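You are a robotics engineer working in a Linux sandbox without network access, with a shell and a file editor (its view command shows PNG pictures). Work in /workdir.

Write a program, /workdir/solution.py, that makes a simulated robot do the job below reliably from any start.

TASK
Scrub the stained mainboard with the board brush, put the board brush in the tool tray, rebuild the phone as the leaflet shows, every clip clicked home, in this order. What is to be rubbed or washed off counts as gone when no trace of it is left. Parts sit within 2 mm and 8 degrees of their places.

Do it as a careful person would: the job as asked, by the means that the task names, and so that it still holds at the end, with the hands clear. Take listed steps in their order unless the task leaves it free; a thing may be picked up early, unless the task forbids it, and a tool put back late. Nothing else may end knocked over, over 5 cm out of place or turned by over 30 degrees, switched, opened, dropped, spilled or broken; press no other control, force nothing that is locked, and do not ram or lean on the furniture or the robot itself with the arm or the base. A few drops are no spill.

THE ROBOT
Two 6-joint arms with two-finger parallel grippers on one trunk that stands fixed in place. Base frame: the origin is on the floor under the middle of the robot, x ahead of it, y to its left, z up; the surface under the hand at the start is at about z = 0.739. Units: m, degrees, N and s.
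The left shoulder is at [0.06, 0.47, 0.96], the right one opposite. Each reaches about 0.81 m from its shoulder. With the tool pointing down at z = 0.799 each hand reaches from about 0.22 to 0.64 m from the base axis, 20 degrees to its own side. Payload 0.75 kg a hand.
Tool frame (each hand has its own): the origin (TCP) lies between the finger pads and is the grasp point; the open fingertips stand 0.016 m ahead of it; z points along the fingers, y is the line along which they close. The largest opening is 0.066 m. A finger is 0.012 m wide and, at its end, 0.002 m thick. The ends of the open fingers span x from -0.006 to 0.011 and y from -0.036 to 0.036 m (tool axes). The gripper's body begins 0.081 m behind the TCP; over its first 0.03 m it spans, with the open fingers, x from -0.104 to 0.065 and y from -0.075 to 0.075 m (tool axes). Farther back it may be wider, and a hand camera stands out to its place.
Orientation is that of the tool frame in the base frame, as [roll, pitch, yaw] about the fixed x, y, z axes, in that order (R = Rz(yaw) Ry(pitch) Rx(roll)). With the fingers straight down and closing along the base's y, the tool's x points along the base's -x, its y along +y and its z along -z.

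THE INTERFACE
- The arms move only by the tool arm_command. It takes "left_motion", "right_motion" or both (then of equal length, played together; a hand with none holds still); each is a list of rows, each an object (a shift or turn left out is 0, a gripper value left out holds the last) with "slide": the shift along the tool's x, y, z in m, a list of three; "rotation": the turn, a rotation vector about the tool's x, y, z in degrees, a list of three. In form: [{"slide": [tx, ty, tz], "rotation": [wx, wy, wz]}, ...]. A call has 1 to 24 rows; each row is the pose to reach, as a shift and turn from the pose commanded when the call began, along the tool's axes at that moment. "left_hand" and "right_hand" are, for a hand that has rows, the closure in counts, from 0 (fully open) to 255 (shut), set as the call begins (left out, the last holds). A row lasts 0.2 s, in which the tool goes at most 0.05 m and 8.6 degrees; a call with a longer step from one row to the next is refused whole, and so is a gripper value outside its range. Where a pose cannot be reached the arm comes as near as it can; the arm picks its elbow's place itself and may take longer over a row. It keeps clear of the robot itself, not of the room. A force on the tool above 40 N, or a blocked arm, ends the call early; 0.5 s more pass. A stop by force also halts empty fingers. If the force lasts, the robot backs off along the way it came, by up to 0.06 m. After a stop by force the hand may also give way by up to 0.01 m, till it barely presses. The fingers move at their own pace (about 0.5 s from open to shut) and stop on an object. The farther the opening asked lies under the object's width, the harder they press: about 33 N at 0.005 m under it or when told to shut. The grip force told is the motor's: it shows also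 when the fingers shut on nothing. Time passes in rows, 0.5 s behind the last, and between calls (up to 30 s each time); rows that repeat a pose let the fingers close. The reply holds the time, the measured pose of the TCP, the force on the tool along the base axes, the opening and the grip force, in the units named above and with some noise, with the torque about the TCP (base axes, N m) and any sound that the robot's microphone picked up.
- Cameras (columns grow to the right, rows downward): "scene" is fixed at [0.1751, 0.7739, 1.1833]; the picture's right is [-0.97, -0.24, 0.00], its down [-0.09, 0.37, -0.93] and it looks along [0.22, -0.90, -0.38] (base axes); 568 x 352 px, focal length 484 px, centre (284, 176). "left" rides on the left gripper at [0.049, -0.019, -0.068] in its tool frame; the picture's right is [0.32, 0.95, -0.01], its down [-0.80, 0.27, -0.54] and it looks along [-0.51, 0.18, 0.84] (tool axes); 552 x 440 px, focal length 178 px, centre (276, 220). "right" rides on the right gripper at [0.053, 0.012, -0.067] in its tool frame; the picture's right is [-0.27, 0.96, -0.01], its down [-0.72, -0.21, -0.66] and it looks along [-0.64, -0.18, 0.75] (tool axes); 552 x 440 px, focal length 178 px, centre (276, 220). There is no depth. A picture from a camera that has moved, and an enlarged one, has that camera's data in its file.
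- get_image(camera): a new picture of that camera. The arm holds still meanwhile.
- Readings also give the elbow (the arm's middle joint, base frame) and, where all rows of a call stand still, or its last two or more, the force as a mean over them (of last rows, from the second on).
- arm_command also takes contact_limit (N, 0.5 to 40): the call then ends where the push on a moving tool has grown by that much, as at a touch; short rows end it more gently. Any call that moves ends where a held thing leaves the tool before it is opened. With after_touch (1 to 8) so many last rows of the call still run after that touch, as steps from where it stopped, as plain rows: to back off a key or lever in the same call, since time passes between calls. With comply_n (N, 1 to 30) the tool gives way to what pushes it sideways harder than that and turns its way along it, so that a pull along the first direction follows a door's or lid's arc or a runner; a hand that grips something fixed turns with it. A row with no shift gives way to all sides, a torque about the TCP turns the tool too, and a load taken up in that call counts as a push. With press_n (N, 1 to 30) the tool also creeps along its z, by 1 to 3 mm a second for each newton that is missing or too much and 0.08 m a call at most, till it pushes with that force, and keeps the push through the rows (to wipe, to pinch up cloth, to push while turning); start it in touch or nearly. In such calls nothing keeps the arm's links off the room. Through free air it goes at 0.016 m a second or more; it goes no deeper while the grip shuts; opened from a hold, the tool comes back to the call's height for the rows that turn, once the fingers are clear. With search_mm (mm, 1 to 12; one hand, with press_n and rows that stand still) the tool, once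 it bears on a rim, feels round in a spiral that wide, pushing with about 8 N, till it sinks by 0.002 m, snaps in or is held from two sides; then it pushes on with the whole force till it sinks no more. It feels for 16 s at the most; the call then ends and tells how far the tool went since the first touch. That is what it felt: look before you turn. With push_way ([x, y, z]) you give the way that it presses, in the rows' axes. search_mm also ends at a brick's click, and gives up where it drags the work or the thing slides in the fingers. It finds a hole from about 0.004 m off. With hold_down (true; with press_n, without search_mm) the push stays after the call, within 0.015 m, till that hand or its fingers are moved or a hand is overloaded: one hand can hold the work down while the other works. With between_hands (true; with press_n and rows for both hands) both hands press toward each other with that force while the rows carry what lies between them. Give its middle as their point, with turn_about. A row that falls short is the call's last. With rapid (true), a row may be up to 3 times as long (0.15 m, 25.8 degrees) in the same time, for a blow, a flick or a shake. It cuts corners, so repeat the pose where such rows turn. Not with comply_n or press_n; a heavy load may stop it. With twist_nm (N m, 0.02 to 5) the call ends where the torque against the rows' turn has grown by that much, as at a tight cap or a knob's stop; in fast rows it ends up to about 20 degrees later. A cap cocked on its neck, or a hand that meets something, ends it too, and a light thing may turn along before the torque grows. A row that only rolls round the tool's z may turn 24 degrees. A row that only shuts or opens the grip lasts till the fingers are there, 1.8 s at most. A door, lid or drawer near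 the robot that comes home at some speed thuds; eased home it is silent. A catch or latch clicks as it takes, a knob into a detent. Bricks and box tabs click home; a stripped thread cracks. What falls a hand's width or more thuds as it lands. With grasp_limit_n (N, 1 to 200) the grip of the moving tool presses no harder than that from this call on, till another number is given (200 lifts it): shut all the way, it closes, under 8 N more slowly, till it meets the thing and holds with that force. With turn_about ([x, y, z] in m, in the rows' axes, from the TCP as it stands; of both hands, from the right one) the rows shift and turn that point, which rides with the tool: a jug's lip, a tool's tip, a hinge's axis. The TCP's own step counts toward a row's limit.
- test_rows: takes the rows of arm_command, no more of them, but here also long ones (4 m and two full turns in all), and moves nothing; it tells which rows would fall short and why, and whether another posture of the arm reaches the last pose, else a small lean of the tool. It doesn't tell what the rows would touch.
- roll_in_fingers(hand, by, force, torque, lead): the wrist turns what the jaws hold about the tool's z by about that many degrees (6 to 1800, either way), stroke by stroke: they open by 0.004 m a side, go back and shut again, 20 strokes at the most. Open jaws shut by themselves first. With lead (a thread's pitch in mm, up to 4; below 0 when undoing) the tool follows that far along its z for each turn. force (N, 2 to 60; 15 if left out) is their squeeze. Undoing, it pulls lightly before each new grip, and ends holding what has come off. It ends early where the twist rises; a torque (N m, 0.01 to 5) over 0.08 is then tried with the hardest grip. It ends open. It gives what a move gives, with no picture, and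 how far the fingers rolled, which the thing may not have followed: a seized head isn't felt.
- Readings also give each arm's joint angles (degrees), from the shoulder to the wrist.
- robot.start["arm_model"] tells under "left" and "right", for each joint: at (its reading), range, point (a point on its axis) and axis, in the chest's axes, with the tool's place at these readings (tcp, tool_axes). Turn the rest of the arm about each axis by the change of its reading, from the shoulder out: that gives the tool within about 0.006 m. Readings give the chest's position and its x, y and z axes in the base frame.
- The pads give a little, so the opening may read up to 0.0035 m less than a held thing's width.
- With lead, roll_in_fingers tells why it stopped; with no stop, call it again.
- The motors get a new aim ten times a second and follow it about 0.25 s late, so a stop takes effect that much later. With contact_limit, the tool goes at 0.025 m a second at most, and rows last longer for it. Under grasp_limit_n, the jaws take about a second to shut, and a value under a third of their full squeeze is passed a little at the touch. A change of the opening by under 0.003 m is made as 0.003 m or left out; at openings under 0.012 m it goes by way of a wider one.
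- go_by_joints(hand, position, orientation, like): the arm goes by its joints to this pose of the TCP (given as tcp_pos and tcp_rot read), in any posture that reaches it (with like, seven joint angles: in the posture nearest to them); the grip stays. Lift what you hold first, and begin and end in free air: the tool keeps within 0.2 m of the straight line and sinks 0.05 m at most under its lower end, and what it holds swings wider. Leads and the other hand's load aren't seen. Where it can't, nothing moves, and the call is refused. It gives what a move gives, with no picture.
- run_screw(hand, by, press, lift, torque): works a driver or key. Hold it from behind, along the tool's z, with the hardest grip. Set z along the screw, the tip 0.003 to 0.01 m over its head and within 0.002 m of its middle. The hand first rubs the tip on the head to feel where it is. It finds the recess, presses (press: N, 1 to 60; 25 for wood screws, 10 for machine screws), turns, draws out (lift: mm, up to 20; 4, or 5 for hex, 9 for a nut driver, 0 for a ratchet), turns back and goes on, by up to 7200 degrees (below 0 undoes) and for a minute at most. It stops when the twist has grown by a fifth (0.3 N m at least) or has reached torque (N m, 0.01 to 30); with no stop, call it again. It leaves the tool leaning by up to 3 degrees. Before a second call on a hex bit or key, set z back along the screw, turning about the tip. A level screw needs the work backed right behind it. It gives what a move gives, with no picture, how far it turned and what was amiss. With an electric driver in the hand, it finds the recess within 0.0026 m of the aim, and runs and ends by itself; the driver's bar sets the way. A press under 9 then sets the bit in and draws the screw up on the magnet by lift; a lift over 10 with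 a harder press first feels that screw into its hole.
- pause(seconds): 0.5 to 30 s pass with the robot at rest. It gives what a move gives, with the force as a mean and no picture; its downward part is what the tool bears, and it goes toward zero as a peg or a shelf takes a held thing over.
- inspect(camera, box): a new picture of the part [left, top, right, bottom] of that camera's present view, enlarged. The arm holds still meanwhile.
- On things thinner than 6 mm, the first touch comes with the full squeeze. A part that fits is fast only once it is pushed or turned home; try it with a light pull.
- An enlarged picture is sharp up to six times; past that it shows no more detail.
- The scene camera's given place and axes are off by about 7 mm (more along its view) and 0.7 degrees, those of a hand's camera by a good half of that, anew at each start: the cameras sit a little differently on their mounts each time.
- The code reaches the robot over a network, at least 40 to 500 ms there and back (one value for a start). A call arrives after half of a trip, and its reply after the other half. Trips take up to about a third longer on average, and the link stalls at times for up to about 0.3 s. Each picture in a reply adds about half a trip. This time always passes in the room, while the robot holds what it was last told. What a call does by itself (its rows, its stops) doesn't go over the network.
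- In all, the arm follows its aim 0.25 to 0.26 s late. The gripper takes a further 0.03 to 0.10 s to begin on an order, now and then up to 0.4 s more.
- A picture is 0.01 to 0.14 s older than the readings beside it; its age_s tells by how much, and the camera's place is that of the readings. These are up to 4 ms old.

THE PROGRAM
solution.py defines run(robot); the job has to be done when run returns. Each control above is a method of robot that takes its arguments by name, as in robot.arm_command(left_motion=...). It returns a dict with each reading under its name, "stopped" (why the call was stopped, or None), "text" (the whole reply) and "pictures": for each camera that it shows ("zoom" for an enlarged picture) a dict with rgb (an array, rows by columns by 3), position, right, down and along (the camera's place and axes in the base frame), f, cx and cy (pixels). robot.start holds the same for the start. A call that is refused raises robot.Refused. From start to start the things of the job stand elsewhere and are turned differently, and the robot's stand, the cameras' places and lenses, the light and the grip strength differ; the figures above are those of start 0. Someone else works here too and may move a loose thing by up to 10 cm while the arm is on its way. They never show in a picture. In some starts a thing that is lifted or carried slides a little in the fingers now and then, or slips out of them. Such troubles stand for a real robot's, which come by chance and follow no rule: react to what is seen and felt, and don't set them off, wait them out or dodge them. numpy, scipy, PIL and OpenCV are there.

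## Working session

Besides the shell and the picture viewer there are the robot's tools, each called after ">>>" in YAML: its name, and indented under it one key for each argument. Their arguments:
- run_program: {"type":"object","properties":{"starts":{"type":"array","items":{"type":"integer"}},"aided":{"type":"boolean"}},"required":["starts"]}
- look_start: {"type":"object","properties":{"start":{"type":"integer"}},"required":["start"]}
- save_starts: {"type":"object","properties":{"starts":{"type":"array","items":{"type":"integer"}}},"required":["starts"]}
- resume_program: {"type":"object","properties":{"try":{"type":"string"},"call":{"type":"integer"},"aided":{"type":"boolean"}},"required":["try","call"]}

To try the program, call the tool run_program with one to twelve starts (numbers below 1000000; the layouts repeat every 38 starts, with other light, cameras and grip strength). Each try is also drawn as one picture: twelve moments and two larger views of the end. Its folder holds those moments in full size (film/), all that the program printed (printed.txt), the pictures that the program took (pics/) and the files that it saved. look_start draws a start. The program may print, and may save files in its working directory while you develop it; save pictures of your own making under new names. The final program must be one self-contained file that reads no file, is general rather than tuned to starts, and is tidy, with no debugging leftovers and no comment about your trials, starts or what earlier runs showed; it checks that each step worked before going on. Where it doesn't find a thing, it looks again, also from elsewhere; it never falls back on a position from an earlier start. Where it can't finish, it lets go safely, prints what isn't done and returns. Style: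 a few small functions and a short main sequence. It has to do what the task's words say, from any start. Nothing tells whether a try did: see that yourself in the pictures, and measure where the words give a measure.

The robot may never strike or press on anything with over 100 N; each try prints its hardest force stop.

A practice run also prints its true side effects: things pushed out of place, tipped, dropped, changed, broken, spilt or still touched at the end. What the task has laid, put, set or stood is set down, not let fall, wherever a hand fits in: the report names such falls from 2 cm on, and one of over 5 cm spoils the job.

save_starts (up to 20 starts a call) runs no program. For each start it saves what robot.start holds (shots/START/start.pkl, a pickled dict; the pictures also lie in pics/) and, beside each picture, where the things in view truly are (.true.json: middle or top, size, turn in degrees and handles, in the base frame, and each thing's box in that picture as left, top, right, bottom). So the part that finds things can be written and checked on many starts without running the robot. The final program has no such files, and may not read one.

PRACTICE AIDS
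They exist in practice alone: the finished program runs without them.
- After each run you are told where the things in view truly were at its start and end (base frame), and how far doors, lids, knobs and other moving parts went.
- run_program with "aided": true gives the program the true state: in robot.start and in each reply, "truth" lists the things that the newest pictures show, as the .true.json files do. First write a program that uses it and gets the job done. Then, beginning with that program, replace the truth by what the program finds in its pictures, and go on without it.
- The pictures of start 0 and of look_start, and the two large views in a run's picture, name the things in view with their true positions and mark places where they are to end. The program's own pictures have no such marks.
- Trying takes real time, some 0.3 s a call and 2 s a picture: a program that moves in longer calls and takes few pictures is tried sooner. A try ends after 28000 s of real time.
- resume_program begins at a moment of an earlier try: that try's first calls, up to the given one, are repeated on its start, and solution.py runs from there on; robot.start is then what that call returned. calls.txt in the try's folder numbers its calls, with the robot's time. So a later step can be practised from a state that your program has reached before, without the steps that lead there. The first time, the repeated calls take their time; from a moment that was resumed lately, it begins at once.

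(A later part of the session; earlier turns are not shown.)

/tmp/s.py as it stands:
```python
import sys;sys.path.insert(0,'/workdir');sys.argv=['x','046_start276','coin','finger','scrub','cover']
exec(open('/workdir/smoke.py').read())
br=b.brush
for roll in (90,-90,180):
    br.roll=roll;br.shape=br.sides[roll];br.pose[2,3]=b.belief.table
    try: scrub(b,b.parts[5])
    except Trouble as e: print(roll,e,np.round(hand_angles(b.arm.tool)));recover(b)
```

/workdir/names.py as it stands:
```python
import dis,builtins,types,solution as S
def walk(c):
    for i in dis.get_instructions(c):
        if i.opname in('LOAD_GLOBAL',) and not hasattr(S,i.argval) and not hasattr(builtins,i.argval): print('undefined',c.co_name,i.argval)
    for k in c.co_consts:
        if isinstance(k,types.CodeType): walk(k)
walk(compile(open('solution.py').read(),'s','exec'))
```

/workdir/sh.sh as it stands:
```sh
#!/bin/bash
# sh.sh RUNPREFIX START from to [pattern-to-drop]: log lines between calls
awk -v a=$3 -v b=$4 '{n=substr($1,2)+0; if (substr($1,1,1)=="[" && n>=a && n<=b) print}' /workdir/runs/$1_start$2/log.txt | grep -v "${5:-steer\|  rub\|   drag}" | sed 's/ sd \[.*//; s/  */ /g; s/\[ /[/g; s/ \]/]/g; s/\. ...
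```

View /workdir/v/a.png

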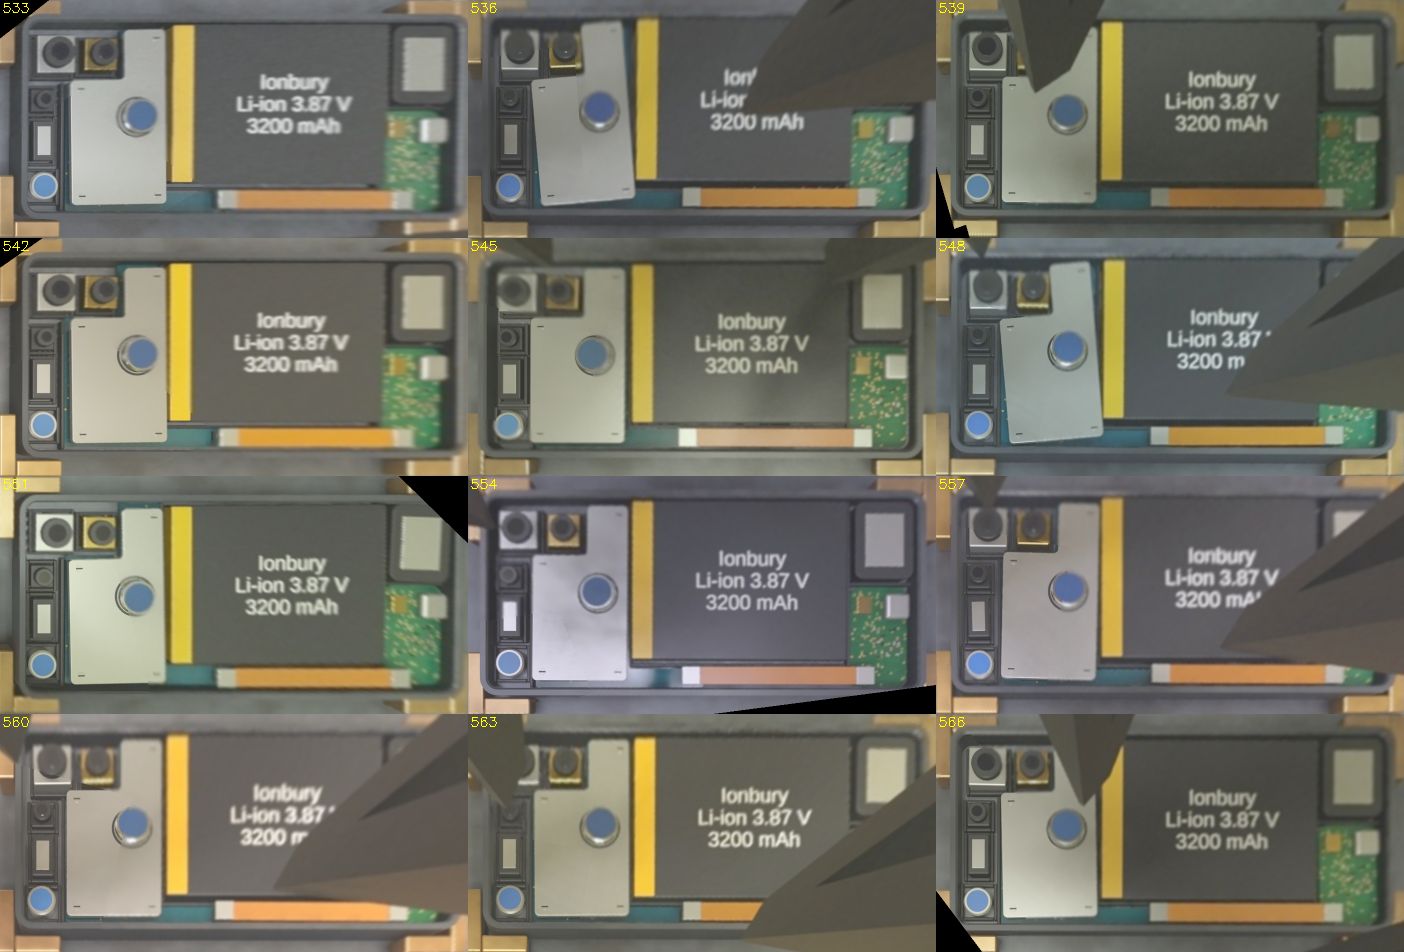

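```bash
cd /workdir && for s in 053_start536 053_start548 051_start488; do awk '/CHECKPOINT 12 /,/CHECKPOINT 13 /' runs/$s/log.txt | grep -v "  fit\|INSPECT" | tr -s ' ' | cut -c1-170 | tail -16; echo; done
```

```text
[2323 3157s] drag [ 0.1 0.07 -0.27] [-5.9 1.4 3.7]
[2336 3176s] MISFIT 346 board shield q 0.81 c 0.00 [-0.3 -0. 1.4 0.5 -0.2 6.8]
[2349 3196s] steer 2 from [ 0.53 0.3 0.35 -0.17 0.02 0.19] to [ 0.27 0.07 -0.07 -0.17 0.03 0.08] q [41. 59. 50. -1. 45. -7.]
[2351 3198s] touch left [ 1.39 -0.66 1.98] height 1.87
[2352 3199s] drag [ 0.86 0.09 -0.2 ] [-9.1 7.7 3.5]
[2366 3219s] MISFIT 352 board shield q 0.82 c 0.00 [ 0. -0.2 1.4 0.5 -0.2 6. ]
[2380 3240s] steer 3 from [ 0.48 -0.14 0.67 -0.29 0.03 0.2 ] to [-0.27 -0.13 0.28 -0.2 -0.08 -0. ] q [41. 59. 49. -0. 46. -8.]
[2382 3242s] touch left [ 1.4 -0.55 1.65] height 1.60
[2383 3243s] drag [-1.17 -1.22 -0.32] [-0.6 -0.4 3.6]
[2396 3262s] MISFIT 358 board shield q 0.83 c 0.00 [-0.4 -0.1 1.3 0.5 -0.2 3.9]
[2413 3286s] steer 6 from [ 0.15 -0.16 0.11 -0.33 0.17 0.12] to [ 0.52 -0.52 0.88 -0.33 -0.16 -0.09] q [ 40. 59. 49. 1. 46. -11.]
[2415 3288s] touch left [ 1.89 -0.24 1.84] height 1.73
[2416 3290s] TEXT ['heard: snap']
[2417 3291s] press [-47. 25. 1.] [-0.15 0.02 -1.94] 7:-1.7/12C 12:-1.9/17C
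[2431 3311s] MISFIT 364 board shield q 0.83 c 0.00 [-0. -0.1 0.2 0.5 -0.3 5. ]
[2431 3311s] CHECKPOINT 13 fingerprint sensor cpu 497

[2273 3441s] load 0.91 0.91
[2273 3441s] hover [ 0.03 0.72 5.25 0.93 -0.97 0.03] [ 9. -9.5 -1.1]
[2292 3461s] steer 19 from [-0.63 -0.34 -1.06 0.35 1.3 -0.03] to [-0.9 0.02 -0.55 0.41 0.66 0.06] q [ 46. 60. 47. -15. 54. -142.]
[2294 3461s] load 0.42 0.91
[2294 3461s] hover [ 0.48 1.01 4.51 -1.69 -0.26 0.16] [10.1 -9.6 -2. ]
[2308 3484s] MISFIT 331 board shield q 0.80 c 0.00 [ 1. 2.9 1.5 2.2 -3. 11.9]
[2320 3505s] steer 1 from [ 1.48 0.03 0.73 0.21 -0.07 0.07] to [ 0.09 -0.62 0.13 -0.05 0.35 0.15] q [41. 56. 55. 2. 42. -7.]
[2322 3508s] touch left [0.72 0.76 1.51] height 1.44
[2323 3509s] drag [ 0.68 0.46 -0.67] [-3.3 2.4 1.5]
[2336 3530s] MISFIT 337 board shield q 0.82 c 0.00 [-0.1 0.1 1.3 0.2 -0.3 1.6]
[2350 3554s] steer 3 from [ 0.66 1.32 2.55 -0. -0.61 -0. ] to [ 0.23 -0.54 0.47 -0.69 -0.37 -0.26] q [42. 55. 55. -3. 42. 2.]
[2352 3556s] touch left [ 1.03 -0.21 1.29] height 1.20
[2354 3559s] TEXT ['heard: snap']
[2355 3560s] press [-38. 25. 1.] [ 0.48 0.16 -2.01] 7:-0.4/12 12:-1.9/17C 17:-2.0/20C
[2369 3582s] MISFIT 343 board shield q 0.82 c 0.00 [-0.1 -0.2 0.3 0.6 0.7 5.2]
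[2369 3582s] CHECKPOINT 13 fingerprint sensor cpu 472

[2059 2579s] load 0.58 0.58
[2072 2593s] load 0.68 0.68
[2097 2614s] steer 25 from [ 1.36 1.99 -1.02 -0.08 -0.54 0.14] to [ 0.28 0.32 0.86 -0.59 0.34 -0.32] q [42. 56. 54. -3. 59. -2.]
[2099 2614s] load 0.68 0.69
[2099 2614s] hover [-0.17 0.37 2.99 -0.39 0.65 0.57] [-10.2 10.2 -1. ]
[2101 2616s] steer 2 from [-0.38 -0.15 0.31 -0.68 -0.34 -0.57] to [ 0.18 0.33 -0.11 -0.65 -0.53 0.04] q [42. 56. 54. -3. 59. -3.]
[2104 2616s] load 0.70 0.69
[2104 2616s] hover [ 0.58 -0.06 3.46 -0.78 0.6 0.11] [-10.4 8.6 -0.3]
[2118 2637s] MISFIT 321 board shield q 0.86 c 0.00 [-0.4 0.1 1.2 -0.2 -0.4 2. ] [-41.7 -0.7 7. 2. ] tilt 0
[2136 2660s] steer 7 from [ 1.63 0.78 0.52 -0.14 -0.53 0.15] to [ 1.01 0.05 -0.61 -0.31 -0.17 -0.08] q [43. 56. 54. -4. 59. -0.]
[2143 2666s] steer 5 from [ 1.41 -0.14 -4.3 -0.35 -0.04 -0.04] to [-0.47 -0.38 0.27 -0.43 0.15 -0.03] q [43. 56. 53. -4. 58. -0.]
[2145 2668s] touch left [1.02 0.18 1.3 ] height 1.19
[2147 2670s] TEXT ['heard: snap']
[2148 2671s] press [-43. 12. 1.] [-0.42 -0.21 -1.4 ] 7:-0.7/12 12:-1.3/18C 17:-1.4/22C
[2162 2691s] MISFIT 327 board shield q 0.86 c 0.00 [-0.2 0.1 -0. 0.2 -0.7 5.5] [-41.7 -0.7 6. 5. ] tilt 0
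[2162 2691s] CHECKPOINT 13 fingerprint sensor cpu 388
```

```bash
cd /workdir && W=150 ./sh.sh 053 560 2190 2480 "steer" | head -50; echo;  W=150 ./sh.sh 053 557 2340 2800 "fit " | head -60
```

```text
[2190] fit 366 r back cover q 0.79 s 0.5 [0.15 -0.4 -0.11 -0.03 -0.17 -0.09]
[2194] fit 367 r back cover q 0.82 s 1.5 [-0.27 0.41 0.46 -0.06 -0.06 0.04]
[2287] FEEL back cover 6.13 lean 23 right [-12.4 -6 3.]
[2292] fit 368 r back cover q 0.30 s 4.7 [2.07 -0.05 -0.74 0.01 -0.07 -0.08]
[2299] fit 369 r back cover q 0.09 s 7.1 [2.92 0.06 -1.25 0.1 -0.11 0.07]
[2299] TROUBLE the back cover is not where it was
[2308] INSPECT 370 back cover h126 score 1.65 like 2 [604 -300.5 14.3] off 3 tilt 0 yaw 84
[2315] plan back cover right direct [84 -25 0.] [-108 -25 -0.] 48.8 cost 6.6
[2325] fit 371 r back cover q 0.86 s 1.2 [0.16 0.23 1.16 -0.09 -0.38 -0.02]
[2329] fit 372 r back cover q 0.85 s 1.1 [-0.26 -0.14 -0.41 0.01 -0.04 -0.03]
[2405] FEEL back cover 11.32 lean -21 right [-12 -4.7 2.7]
[2410] fit 373 r back cover q 0.13 s 5.1 [-0.06 -0.64 0.9 0.03 0.03 0.94]
[2410] TROUBLE the back cover is not where it was
[2419] INSPECT 374 back cover h126 score 1.53 like 2 [604.4 -300.3 12.5] off 4 tilt 0 yaw 84
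[2426] plan back cover right STOP [84 10 0.] [78 10 0.] 48.8 cost 8.0
[2437] fit 375 r back cover q 0.83 s 1.3 [-0.56 0.93 2.6 0.11 -0.22 0.02]
[2441] fit 376 r back cover q 0.77 s 1.7 [0.02 -0.14 -0.5 -0.18 -0 0.01]
[2460] FEEL back cover -0.94 lean 10 right [-13.2 -3.2 7.6]
[2465] fit 377 r back cover q 0.85 s 2.4 [-0.06 -0.34 0.87 -0.01 0.01 -0.05]
[2469] fit 378 r back cover q 0.85 s 0.8 [-0.42 0 0.32 0.01 -0.02 0.01]
[2475] before [0.76 -0.88 -0.59 -0.18 0.19 -0.36] low -1.38 [9.7 1.6 -1.8]
[2476] SHUT back cover 48.3 of 48.8
[2478] fit 379 r back cover held q 0.82 s 3.1 [0.85 -0.98 0.31 -0.58 -0.18 -1.04]
[2479] rose 19.6

[2347] MISFIT 364 earpiece q 0.68 c 0.00 [0.1 0.2 -0.1 2.4 0.5 1.4]
[2347] CHECKPOINT 16 back cover cpu 392
[2356] INSPECT 365 back cover h280 score 1.61 like 2 [641.7 -232.5 18.2] off 3 tilt 1 yaw 93
[2362] INSPECT 366 back cover h126 score 1.68 like 2 [640.6 -234.2 17.8] off 2 tilt 1 yaw 93
[2369] plan back cover right STOP [3 15 0.] [-15 15 0.] 32.3 cost 8.3
[2391] steer 4 from [3.55 -0.18 1.9 -0.16 -0.81 0.17] to [0.1 -0.57 -0.43 -0.2 0.62 -0.06] q [24 59 48 -6 58 24.]
[2393] FEEL back cover -1.53 lean 15 right [-15.5 -6.5 7.8]
[2399] steer 1 from [1 -0.35 0.55 0.01 -0.17 0.19] to [0.4 0.38 -0.4 0.19 -0.08 0.15] q [18 56 54 -5 55 18.]
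[2422] steer 20 from [1.9 -1 1.77 0.15 -0.41 0.04] to [5.48 -1.83 -0.53 0.34 -1.21 1.73] q [19 56 55 -6 56 20.]
[2422] TROUBLE the fingers do not get round the back cover
[2431] INSPECT 371 back cover h126 score 1.66 like 2 [639.1 -235.4 17.4] off 3 tilt 1 yaw 95
[2438] plan back cover right STOP [-175 -25 0.] [-211 -25 0.] 32.3 cost 11.5
[2458] steer 2 from [-0.13 -0.48 1.03 -0.11 0.03 0.26] to [0.52 -0.05 -0.81 0.09 -0.32 0.17] q [25 51 67 -13 39 -151.]
[2460] FEEL back cover -1.50 lean -25 right [-12.2 -4.6 7.8]
[2467] steer 2 from [2.5 -0.61 3.69 -0.12 -0.73 0.22] to [-0.36 0.85 -0.82 0.27 0.2 0.43] q [19 48 72 -11 35 -158.]
[2490] steer 20 from [0.44 0.2 -0.53 0.2 0.01 0.34] to [0.55 -0.01 -0.59 -0.17 -0.39 -0.21] q [19 49 72 -9 35 -160.]
[2490] before [-0.12 0.15 -0.77 0.17 -0.41 -0.15] low 1.28 [11.5 3.1 -1.5]
[2491] TEXT ['stopped in row 6 (right hand): the held thing left the tool; the commanded pose is now the measured one']
[2492] SHUT back cover 0.5 of 32.3
[2492] TROUBLE the fingers missed the back cover
[2502] INSPECT 376 back cover h126 score 1.68 like 2 [641.5 -253.8 16.9] off 17 tilt 1 yaw 96
[2509] plan back cover right STOP [6 15 0.] [-18 15 0.] 32.3 cost 14.3
[2533] steer 5 from [2.12 1.47 6.49 -0.09 -0.5 0.08] to [0.4 0.45 0.25 -0.66 -0.21 -0.1] q [21 57 51 -4 57 18.]
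[2549] steer 14 from [2.11 1.24 -2.69 -0.54 -0.54 -0.15] to [-0.21 0.13 0.84 -0.6 1.66 0.03] q [22 56 54 -4 53 18.]
[2551] FEEL back cover -1.67 lean 16 right [-5.3 -1.1 8.4]
[2558] steer 2 from [1.49 -1.51 2.44 0.29 -0.37 -0.05] to [-0.59 -0.31 -1.33 -0.55 -0.25 -0.52] q [16 55 55 -2 55 11.]
[2561] TROUBLE the back cover is not where it was
[2571] INSPECT 381 back cover h126 score 1.66 like 2 [639.1 -252.5 17.6] off 4 tilt 1 yaw 103
[2578] plan back cover right STOP [13 30 0.] [-14 30 0.] 32.3 cost 18.1
[2601] steer 5 from [1.03 1.84 4.6 -0.06 -0.61 0.16] to [0.04 -0.01 0.58 -0.45 -0.73 -0.12] q [22 48 74 -8 29 15.]
[2603] FEEL back cover -1.34 lean 29 right [-6 -3.9 9.3]
[2615] steer 7 from [0.92 -1.52 3.74 0.12 -0.26 -0.09] to [-0.67 -0.08 0.63 0.32 0.21 0.25] q [16 47 76 -4 26 6.]
[2618] TROUBLE the back cover is not where it was
[2627] INSPECT 386 back cover h126 score 1.70 like 2 [640.4 -251.5 17.6] off 2 tilt 1 yaw 102
[2634] plan back cover right STOP [12 10 0.] [-9 10 0.] 32.3 cost 21.5
[2662] steer 9 from [3.67 3.33 5.92 0.08 -0.91 0.4] to [0.02 0.3 1.37 -0.7 1.28 -0.13] q [21 61 44 -1 64 10.]
[2678] steer 14 from [1.76 0.19 -2.72 -0.7 1.34 -0.14] to [0.76 0.25 0.35 -0.68 1.74 -0.08] q [21 60 45 -1 63 10.]
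[2680] FEEL back cover -1.44 lean 11 right [-16 -6.3 9.3]
[2691] steer 6 from [2.34 -1.14 2.45 -0.04 -0.47 0.1] to [-0.15 -0.41 0.72 0.2 -0.47 0.22] q [16 62 41 -1 67 5.]
[2714] steer 20 from [-1.71 0.29 2.24 0.22 -0.6 -0.1] to [2.56 -0.23 -0.6 -0.01 -2.08 0.27] q [15 63 40 -1 69 5.]
[2714] TROUBLE the fingers do not get round the back cover
[2723] INSPECT 391 back cover h126 score 1.11 like 2 [667.8 -260.4 15.6] off 29 tilt 10 yaw 42
[2730] plan back cover right STOP [41 15 6.] [45 23 -0.] 48.8 cost 16.3
[2764] steer 15 from [-15.11 1.41 -72.42 0.45 6.18 0.1] to [4.42 4.91 -51.48 1.38 0.2 0.14] q [15 70 15 10 83 -25.]
[2782] steer 15 from [-16.13 -0.24 -76.27 0.55 6.52 -0.11] to [1.23 3.26 -52.4 1.44 1.12 -0.07] q [16 71 15 10 82 -25.]
[2797] steer 13 from [-8.89 4.42 -9.38 1.29 3.97 0.47] to [-0.91 0.35 0.04 -0.06 1.56 0.22] q [15 71 24 12 72 -27.]
```

```bash
cd /workdir && cat tidy.py && python3 tidy.py && wc solution.py && timeout 60 python3 names.py; grep -n "PATIENCE\|print(\|open(\|import " solution.py | head -40
```

```text
"""build the self-contained solution without the debugging statements: tidy.py [target]"""
import ast, sys
text = ''.join(open('src/%s.py' % n).read() for n in 'a_math b_shapes c_vision d_parts e_arm f_plan g_hand h_bench i_job'.split())
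text = text.replace('DEBUG.trouble(trouble)\n            if attempt == TRIES - 1:\n                raise\n',
                    'if attempt == TRIES - 1:\n                raise\n            print(f"Trying again, as {trouble}.")\n')
drop = set()
for node in ast.walk(ast.parse(text)):
    if isinstance(node, ast.Expr) and ast.unparse(node).startswith(('DEBUG.', 'out.append')):
        drop |= set(range(node.lineno, node.end_lineno + 1))
text = ''.join(l for k, l in enumerate(text.splitlines(True), 1) if k not in drop)
for a, b in [("T, clicks, out = arm.tool, arm.clicks, []", "T, clicks = arm.tool, arm.clicks"),
             ("for likeness, T in Scan(arm, aim).find(self.phone):", "for _, T in Scan(arm, aim).find(self.phone):"),
             ("    height = touch(arm, aim(), opening)\n    return height\n", "    return touch(arm, aim(), opening)\n")]:
    assert text.count(a) == 1, a
    text = text.replace(a, b)
assert 'DEBUG' not in text
open(sys.argv[1] if sys.argv[1:] else 'solution.py', 'w').write(text)
# names that are never used
tree = ast.parse(text)
loads = {n.id for n in ast.walk(tree) if isinstance(n, ast.Name) and isinstance(n.ctx, ast.Load)} | {n.attr for n in ast.walk(tree) if isinstance(n, ast.Attribute) and isinstance(n.ctx, ast.Load)}
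for n in ast.walk(tree):
    name = n.name if isinstance(n, (ast.FunctionDef, ast.ClassDef)) else n.id if isinstance(n, ast.Name) else n.attr if isinstance(n, ast.Attribute) else (n.asname or n.name) if isinstance(n, ast.alias) else None
    if name and name not in loads and not name.startswith('_'): print('unused', name, getattr(n, 'lineno', ''))
for f in ast.walk(tree):
    if isinstance(f, ast.FunctionDef):
        used = {n.id for n in ast.walk(f) if isinstance(n, ast.Name) and isinstance(n.ctx, ast.Load)}
        for n in ast.walk(f):
            name = n.id if isinstance(n, ast.Name) else n.arg if isinstance(n, ast.arg) else None
            if name and name not in used and name not in ('_', 'self'): print('unused in', f.name, name)
print(len(text.splitlines()), 'lines, longest', max(map(len, text.splitlines())))
unused run 2318
2330 lines, longest 132
  2330  15770 121091 solution.py
1:from collections import namedtuple
2:from contextlib import suppress
3:from itertools import product
4:from operator import itemgetter
6:import cv2
7:import numpy as np
8:from numpy.linalg import inv, norm
9:from scipy import fft
10:from scipy.ndimage import gaussian_filter1d, percentile_filter
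11:from scipy.spatial.transform import Rotation
936:PATIENCE = 7200     # after so many seconds the job is given up
1069:        if self.reply["time_s"] > PATIENCE:
2162:            print(f"Trying again, as {trouble}.")
2325:        print("The job is done.")
2327:        print(f"Giving up, as {mishap}. Not done: {', '.join(step[0] for step in to_do)}.")
```

```bash
cd /workdir && cat smoke.py | head -120; cat rs.sh; cat src/z_debug.py | head -120
```

```text
"""run the steps on a kinematic fake robot, to catch crashes"""
import solution as S
from off import *
import traceback,time,os
run=sys.argv[1];b=ck(run,1);truth=dict(DEBUG.truth);os.chdir('/tmp')
rng=np.random.default_rng(0);img=np.uint8(rng.uniform(100,140,(440,552,3)))
state={'w':10}
class Fake:
    class Refused(Exception): pass
    def __getattr__(s,name):
        def f(**k):
            side=k.get('hand') or k.get('camera') or ('left' if 'left_motion' in k else 'right' if 'right_motion' in k else b.arm.side)
            A=[a for a in b.arms if a.side==side][0];q=A.q;op=A.opening
            if name=='arm_command':
                m=k[side+'_motion'][-1];c=inverse(side,forward(side,A.command)@pose(np.array(m['slide'])*1000,m['rotation']))
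                d=c-A.lead(q);band=A.friction*A.dead_band(q);q=c-(A.lead(c)-c)-np.clip(d,-band,band)
                if side+'_hand' in k: op=max(66*(1-k[side+'_hand']/255),state['w']-.7 if 'grasp_limit_n' in k else 0)
            if name=='go_by_joints': c=np.delete(k['like'],2);q=c-(A.lead(c)-c)
            T=forward(side,q);E=T@A.given_mount
            p=dict(rgb=img,f=178.,cx=276.,cy=220.,position=E[:3,3]/1000,right=E[:3,0],down=E[:3,1],along=E[:3,2])
            r={'text':'','stopped':None,'time_s':1,'pictures':{side:p,'zoom':p}}
            for n,v in (('joint angles',np.insert(q,2,0)),('tcp_pos',T[:3,3]/1000),('tcp_rot',Rotation.from_matrix(T[:3,:3]).as_euler('xyz',degrees=True)),('contact_force',[0,0,0]),('moment',[0,0,0]),('opening',op/1000),('finger_force',0)): r[side+'_'+n]=v
            return r
        return f
b.post_yaw=truth["stained mainboard"]["yaw"];new=phone_parts();b.parts=new;b.brush.chunky=False
for a in b.arms: a.robot=Fake()
def obs(self,arm,view,thing,least=0,hints=0): thing.seen=self.expect(arm,thing)[0];return .8
S.Belief.observe=obs;S.Arm.hints=lambda *a,**k:[None]
def loc(self,item):
    self.belief.put(item,level(item.pose) if item.pose is not None else true_pose(b,truth,item.name),np.ones(6));item.clutter=lambda P:0
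S.Bench.locate=loc
op=S.pick
def pk(item,carry,ph): state['w']=carry.width;return op(item,carry,ph)
S.pick=pk
S.triangulate=lambda shape,sights,T,*a:(.8,T)
opr=S.press
def pr(arm,l): opr(arm,l);arm.clicks+=1
S.press=pr
for name,f,p in steps(b)[1:]:
    if f is stow or len(sys.argv)>2 and not any(w in name for w in sys.argv[2:]) or p.name not in truth: continue
    t=time.time()
    try: f(b,p);print(name,'ok %.0fs'%(time.time()-t))
    except Trouble as e: print(name,e,'%.0fs'%(time.time()-t));recover(b)
    except Exception: print(name,traceback.format_exc()[-800:])
#!/bin/bash
# rs.sh TRY CALL LAST [extra.py]: build solution.py that resumes from that checkpoint
echo "RES,CALL,LAST='$1',$2,${3:-99}" > /tmp/res.py; /workdir/mk.sh x_common.py /tmp/res.py x10.py $4 $5


import pickle, time, re, os
np.set_printoptions(precision=2, suppress=True, linewidth=200)


def draw_fit(view, shape, T, T0=None, size=300, label=''):
    P = shape.edges(inv(T)[:3, 3])[0]
    C = apply(T, P); P = P[view.clear(C)]; C = apply(T, P)
    best = None
    for f, c, im in view.pictures:
        u = C[:, :2] / C[:, 2:] * f + c
        ok = ((u > 0) & (u < im.shape[1::-1])).all(1)
        if best is None or ok.sum() * f > best[0]: best = (ok.sum() * f, f, c, im, u[ok])
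    _, f, c, im, u = best
    lo, hi = (u.min(0), u.max(0)) if len(u) else (np.zeros(2), np.array(im.shape[1::-1]))
    w = min(max((hi - lo).max() * 1.15 + 40, 60), 552); k = size / w; o = (lo + hi) / 2 - w / 2
    out = cv2.warpAffine(np.uint8(255 * ((im[..., ::-1] - 12).clip(0, 255) / 255) ** .75), np.c_[np.eye(2) * k, -o * k], (size, size), flags=cv2.INTER_CUBIC)
    for TT, col, st in ((T0, (0, 0, 255), 4), (T, (0, 255, 0), 1)):
        if TT is None: continue
        C = apply(TT, P[::st])
        for x, y in np.round((C[:, :2] / C[:, 2:] * f + c - o) * k).astype(int):
            if 0 <= x < size and 0 <= y < size: out[y, x] = col
    cv2.putText(out, label, (2, 11), 0, .38, (0, 0, 0), 3); cv2.putText(out, label, (2, 11), 0, .38, (0, 255, 255), 1)
    return out


class DEBUG:
    n = 0; npic = 0; calls = 0; log = None; txt = None

    @classmethod
    def keep(c, *a):
        if c.log is None or c.log.tell() > 3.5e7: c.log = open('log%05d.pkl' % c.npic, 'wb')
        pickle.dump(a, c.log); c.log.flush()

    @classmethod
    def say(c, *a):
        if c.txt is None: c.txt = open('log.txt', 'w')
        print('[%d %ds]' % (c.calls, getattr(c, 'time', 0)), *a, file=c.txt, flush=True)

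    @classmethod
    def trouble(c, t):
        import traceback
        c.say('TROUBLE', t if isinstance(t, Trouble) else traceback.format_exc()[-700:])

    @classmethod
    def picture(c, arm, p):
        c.npic += 1
        arm.view.ids = getattr(arm.view, 'ids', []) + [c.npic]
        c.keep('pic', c.npic, p['f'], p['cx'], p['cy'], cv2.imencode('.jpg', p['rgb'][..., ::-1], [cv2.IMWRITE_JPEG_QUALITY, 95])[1], arm.side, arm.q, arm.eye, arm.mount, arm.opening, arm.belief.table, arm.belief.state[arm.slot])

    @classmethod
    def fit(c, arm, view, thing, T, S, move, quality, surprise):
        c.n += 1
        c.say('  fit', c.n, 'pic', c.npic, arm.side[0], thing.name, 'held' if thing.hand else '', 'q %.2f s %.1f' % (quality, surprise), move, 'sd', np.sqrt(np.diag(S)))
        im = draw_fit(view, thing.shape, T @ nudge(move), T, label='%d %s q%.2f s%.1f' % (c.n, thing.name, quality, surprise))
        c.keep('fit', c.n, thing.name, view.ids, view.screens, T, S, move, quality, surprise, cv2.imencode('.png', im)[1], arm.side, arm.q, bool(thing.hand))

    @classmethod
    def guess(c, thing, likeness, qualities, T):
        c.guesses = getattr(c, 'guesses', [])[-20:] + [(round(float(likeness), 2), np.array(qualities), round(tilt(T)), T[:3, 3])]

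    @classmethod
    def scan(c, scan, arm):
        c.keep('scan', c.calls, arm.view.ids, arm.view.screens, arm.eye, scan.plane, scan.half)

    @classmethod
    def room(c, image, room):
        im = np.uint8((image[..., ::-1] - 12).clip(0, 255)); im[room <= 0, 1] //= 2; im[room > 25, 0] = 255
        cv2.imwrite('room%d.png' % c.calls, im.transpose(1, 0, 2)[::-1, ::-1])

    @classmethod
    def watch(c, w, after):
        t = c.truth.get(w.item.name)
        c.keep('watch', c.calls, w.item.name, [(v.ids, v.screens, e) for v, e in (w.before, after)], w.ends, w.origin, t)

    @classmethod
    def changes(c, then, now, change, merit, peaks):
        im = [np.uint8((np.exp(a[..., ::-1]) - 12).clip(0, 255)) for a in (then, now)] + [np.uint8(np.dstack([(change * 500).clip(0, 255)] * 3))]
        order = peaks[np.argsort(-merit[tuple(peaks.T)])][:5]
        for k, (y, x) in enumerate(order): cv2.putText(im[2], '%d %.2f' % (k, merit[y, x]), (int(x) + 8, int(y)), 0, .45, (0, 255, 255))
        cv2.imwrite('change%d.png' % c.calls, np.hstack(im)); c.say('CHANGES', merit[tuple(order.T)] * 100)

    @classmethod
    def tpose(c, n):
        t = c.truth[n]; return pose(np.r_[t['centre'][:2], t['foot_top_z'][0]] * 1000, t['yaw'] * Z)

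    @classmethod
    def rel(c, n):
        if n not in c.truth: return ()
        return np.round(as_vector(inv(c.tpose('phone frame')) @ c.tpose(n))[[0, 1, 2, 5]], 1), 'tilt', c.truth[n]['tilt']

    @classmethod
    def inspected(c, bench, item, point, height, found):
        c.n += 1; t = c.truth.get(item.name); score, T, roll, sights = found; item.shape = item.sides[roll]
        c.say('INSPECT', c.n, item.name + (' roll %d' % roll if roll else ''), 'h%d' % height, 'score %.2f' % score, 'like', len(sights), np.round(T[:3, 3] - bench.belief.table * Z, 1), 'off %.0f' % norm((T[:3, 3] - point)[:2]), 'tilt %.0f yaw %.0f' % (tilt(T), heading(T[:, 0])),
              *(('true', np.round(np.array(t['centre'][:2]) * 1000), t['tilt'], t['yaw']) if t else ()))
        im = [draw_fit(v, item.shape, inv(e) @ T, None, 150, '%d %s %.2f' % (c.n, item.name[:12], score)) for v, e in sights]
        im += [0 * im[0]] * (4 - len(im)); im = np.vstack([np.hstack(im[:2]), np.hstack(im[2:])])
        c.keep('fit', c.n, item.name, [v.ids for v, e in sights], [v.screens for v, e in sights], [e for v, e in sights], point, T, score, 0, cv2.imencode('.png', im)[1], bench.arm.side, bench.arm.q, 'inspect', t, c.truth.get('phone frame'), bench.phone.pose, bench.belief.table)

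    @classmethod
    def misfit(c, arm, part, seat, sights, quality, T, colour=0):
        c.n += 1
        c.say('MISFIT', c.n, part.name, 'q %.2f c %.2f' % (quality, colour), np.round(as_vector(inv(pose(seat[:3, 3])) @ T @ inv(seat) @ pose(seat[:3, 3])), 1), *c.rel(part.name))
        im = [draw_fit(v, part.shape, inv(e) @ T, inv(e) @ seat, 150, '%d %s %.2f' % (c.n, part.name[:12], quality)) for v, e in sights]
        im = np.vstack([np.hstack(im[:2]), np.hstack([im[2], 0 * im[2]])])
        c.keep('fit', c.n, part.name, [v.ids for v, e in sights], [v.screens for v, e in sights], [e for v, e in sights], seat, T, quality, 0, cv2.imencode('.png', im)[1], arm.side, arm.q, 'misfit')

    @classmethod
    def move(c, arm):
        r = arm.reply
        c.keep('move', c.calls, arm.side, arm.command, arm.q, arm.force, arm.tool, r['time_s'], r[arm.side + '_moment'], arm.opening, r[arm.side + '_finger_force']); c.time = r['time_s']
        extra = [l for l in r['text'].split('\n') if not re.match(r'(time_s|left_|right_|chest|stops so far|left joints allow|right joints allow)', l) and l.strip()]
        if r['stopped'] or extra: c.say('  TEXT', extra)

    @classmethod
    def steer(c, arm, attempt, miss, n):
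        if attempt == 0: c.trail = []
        u = spin(heading(arm.tip - SHOULDER[arm.side]) * Z)[:3, :3]
```

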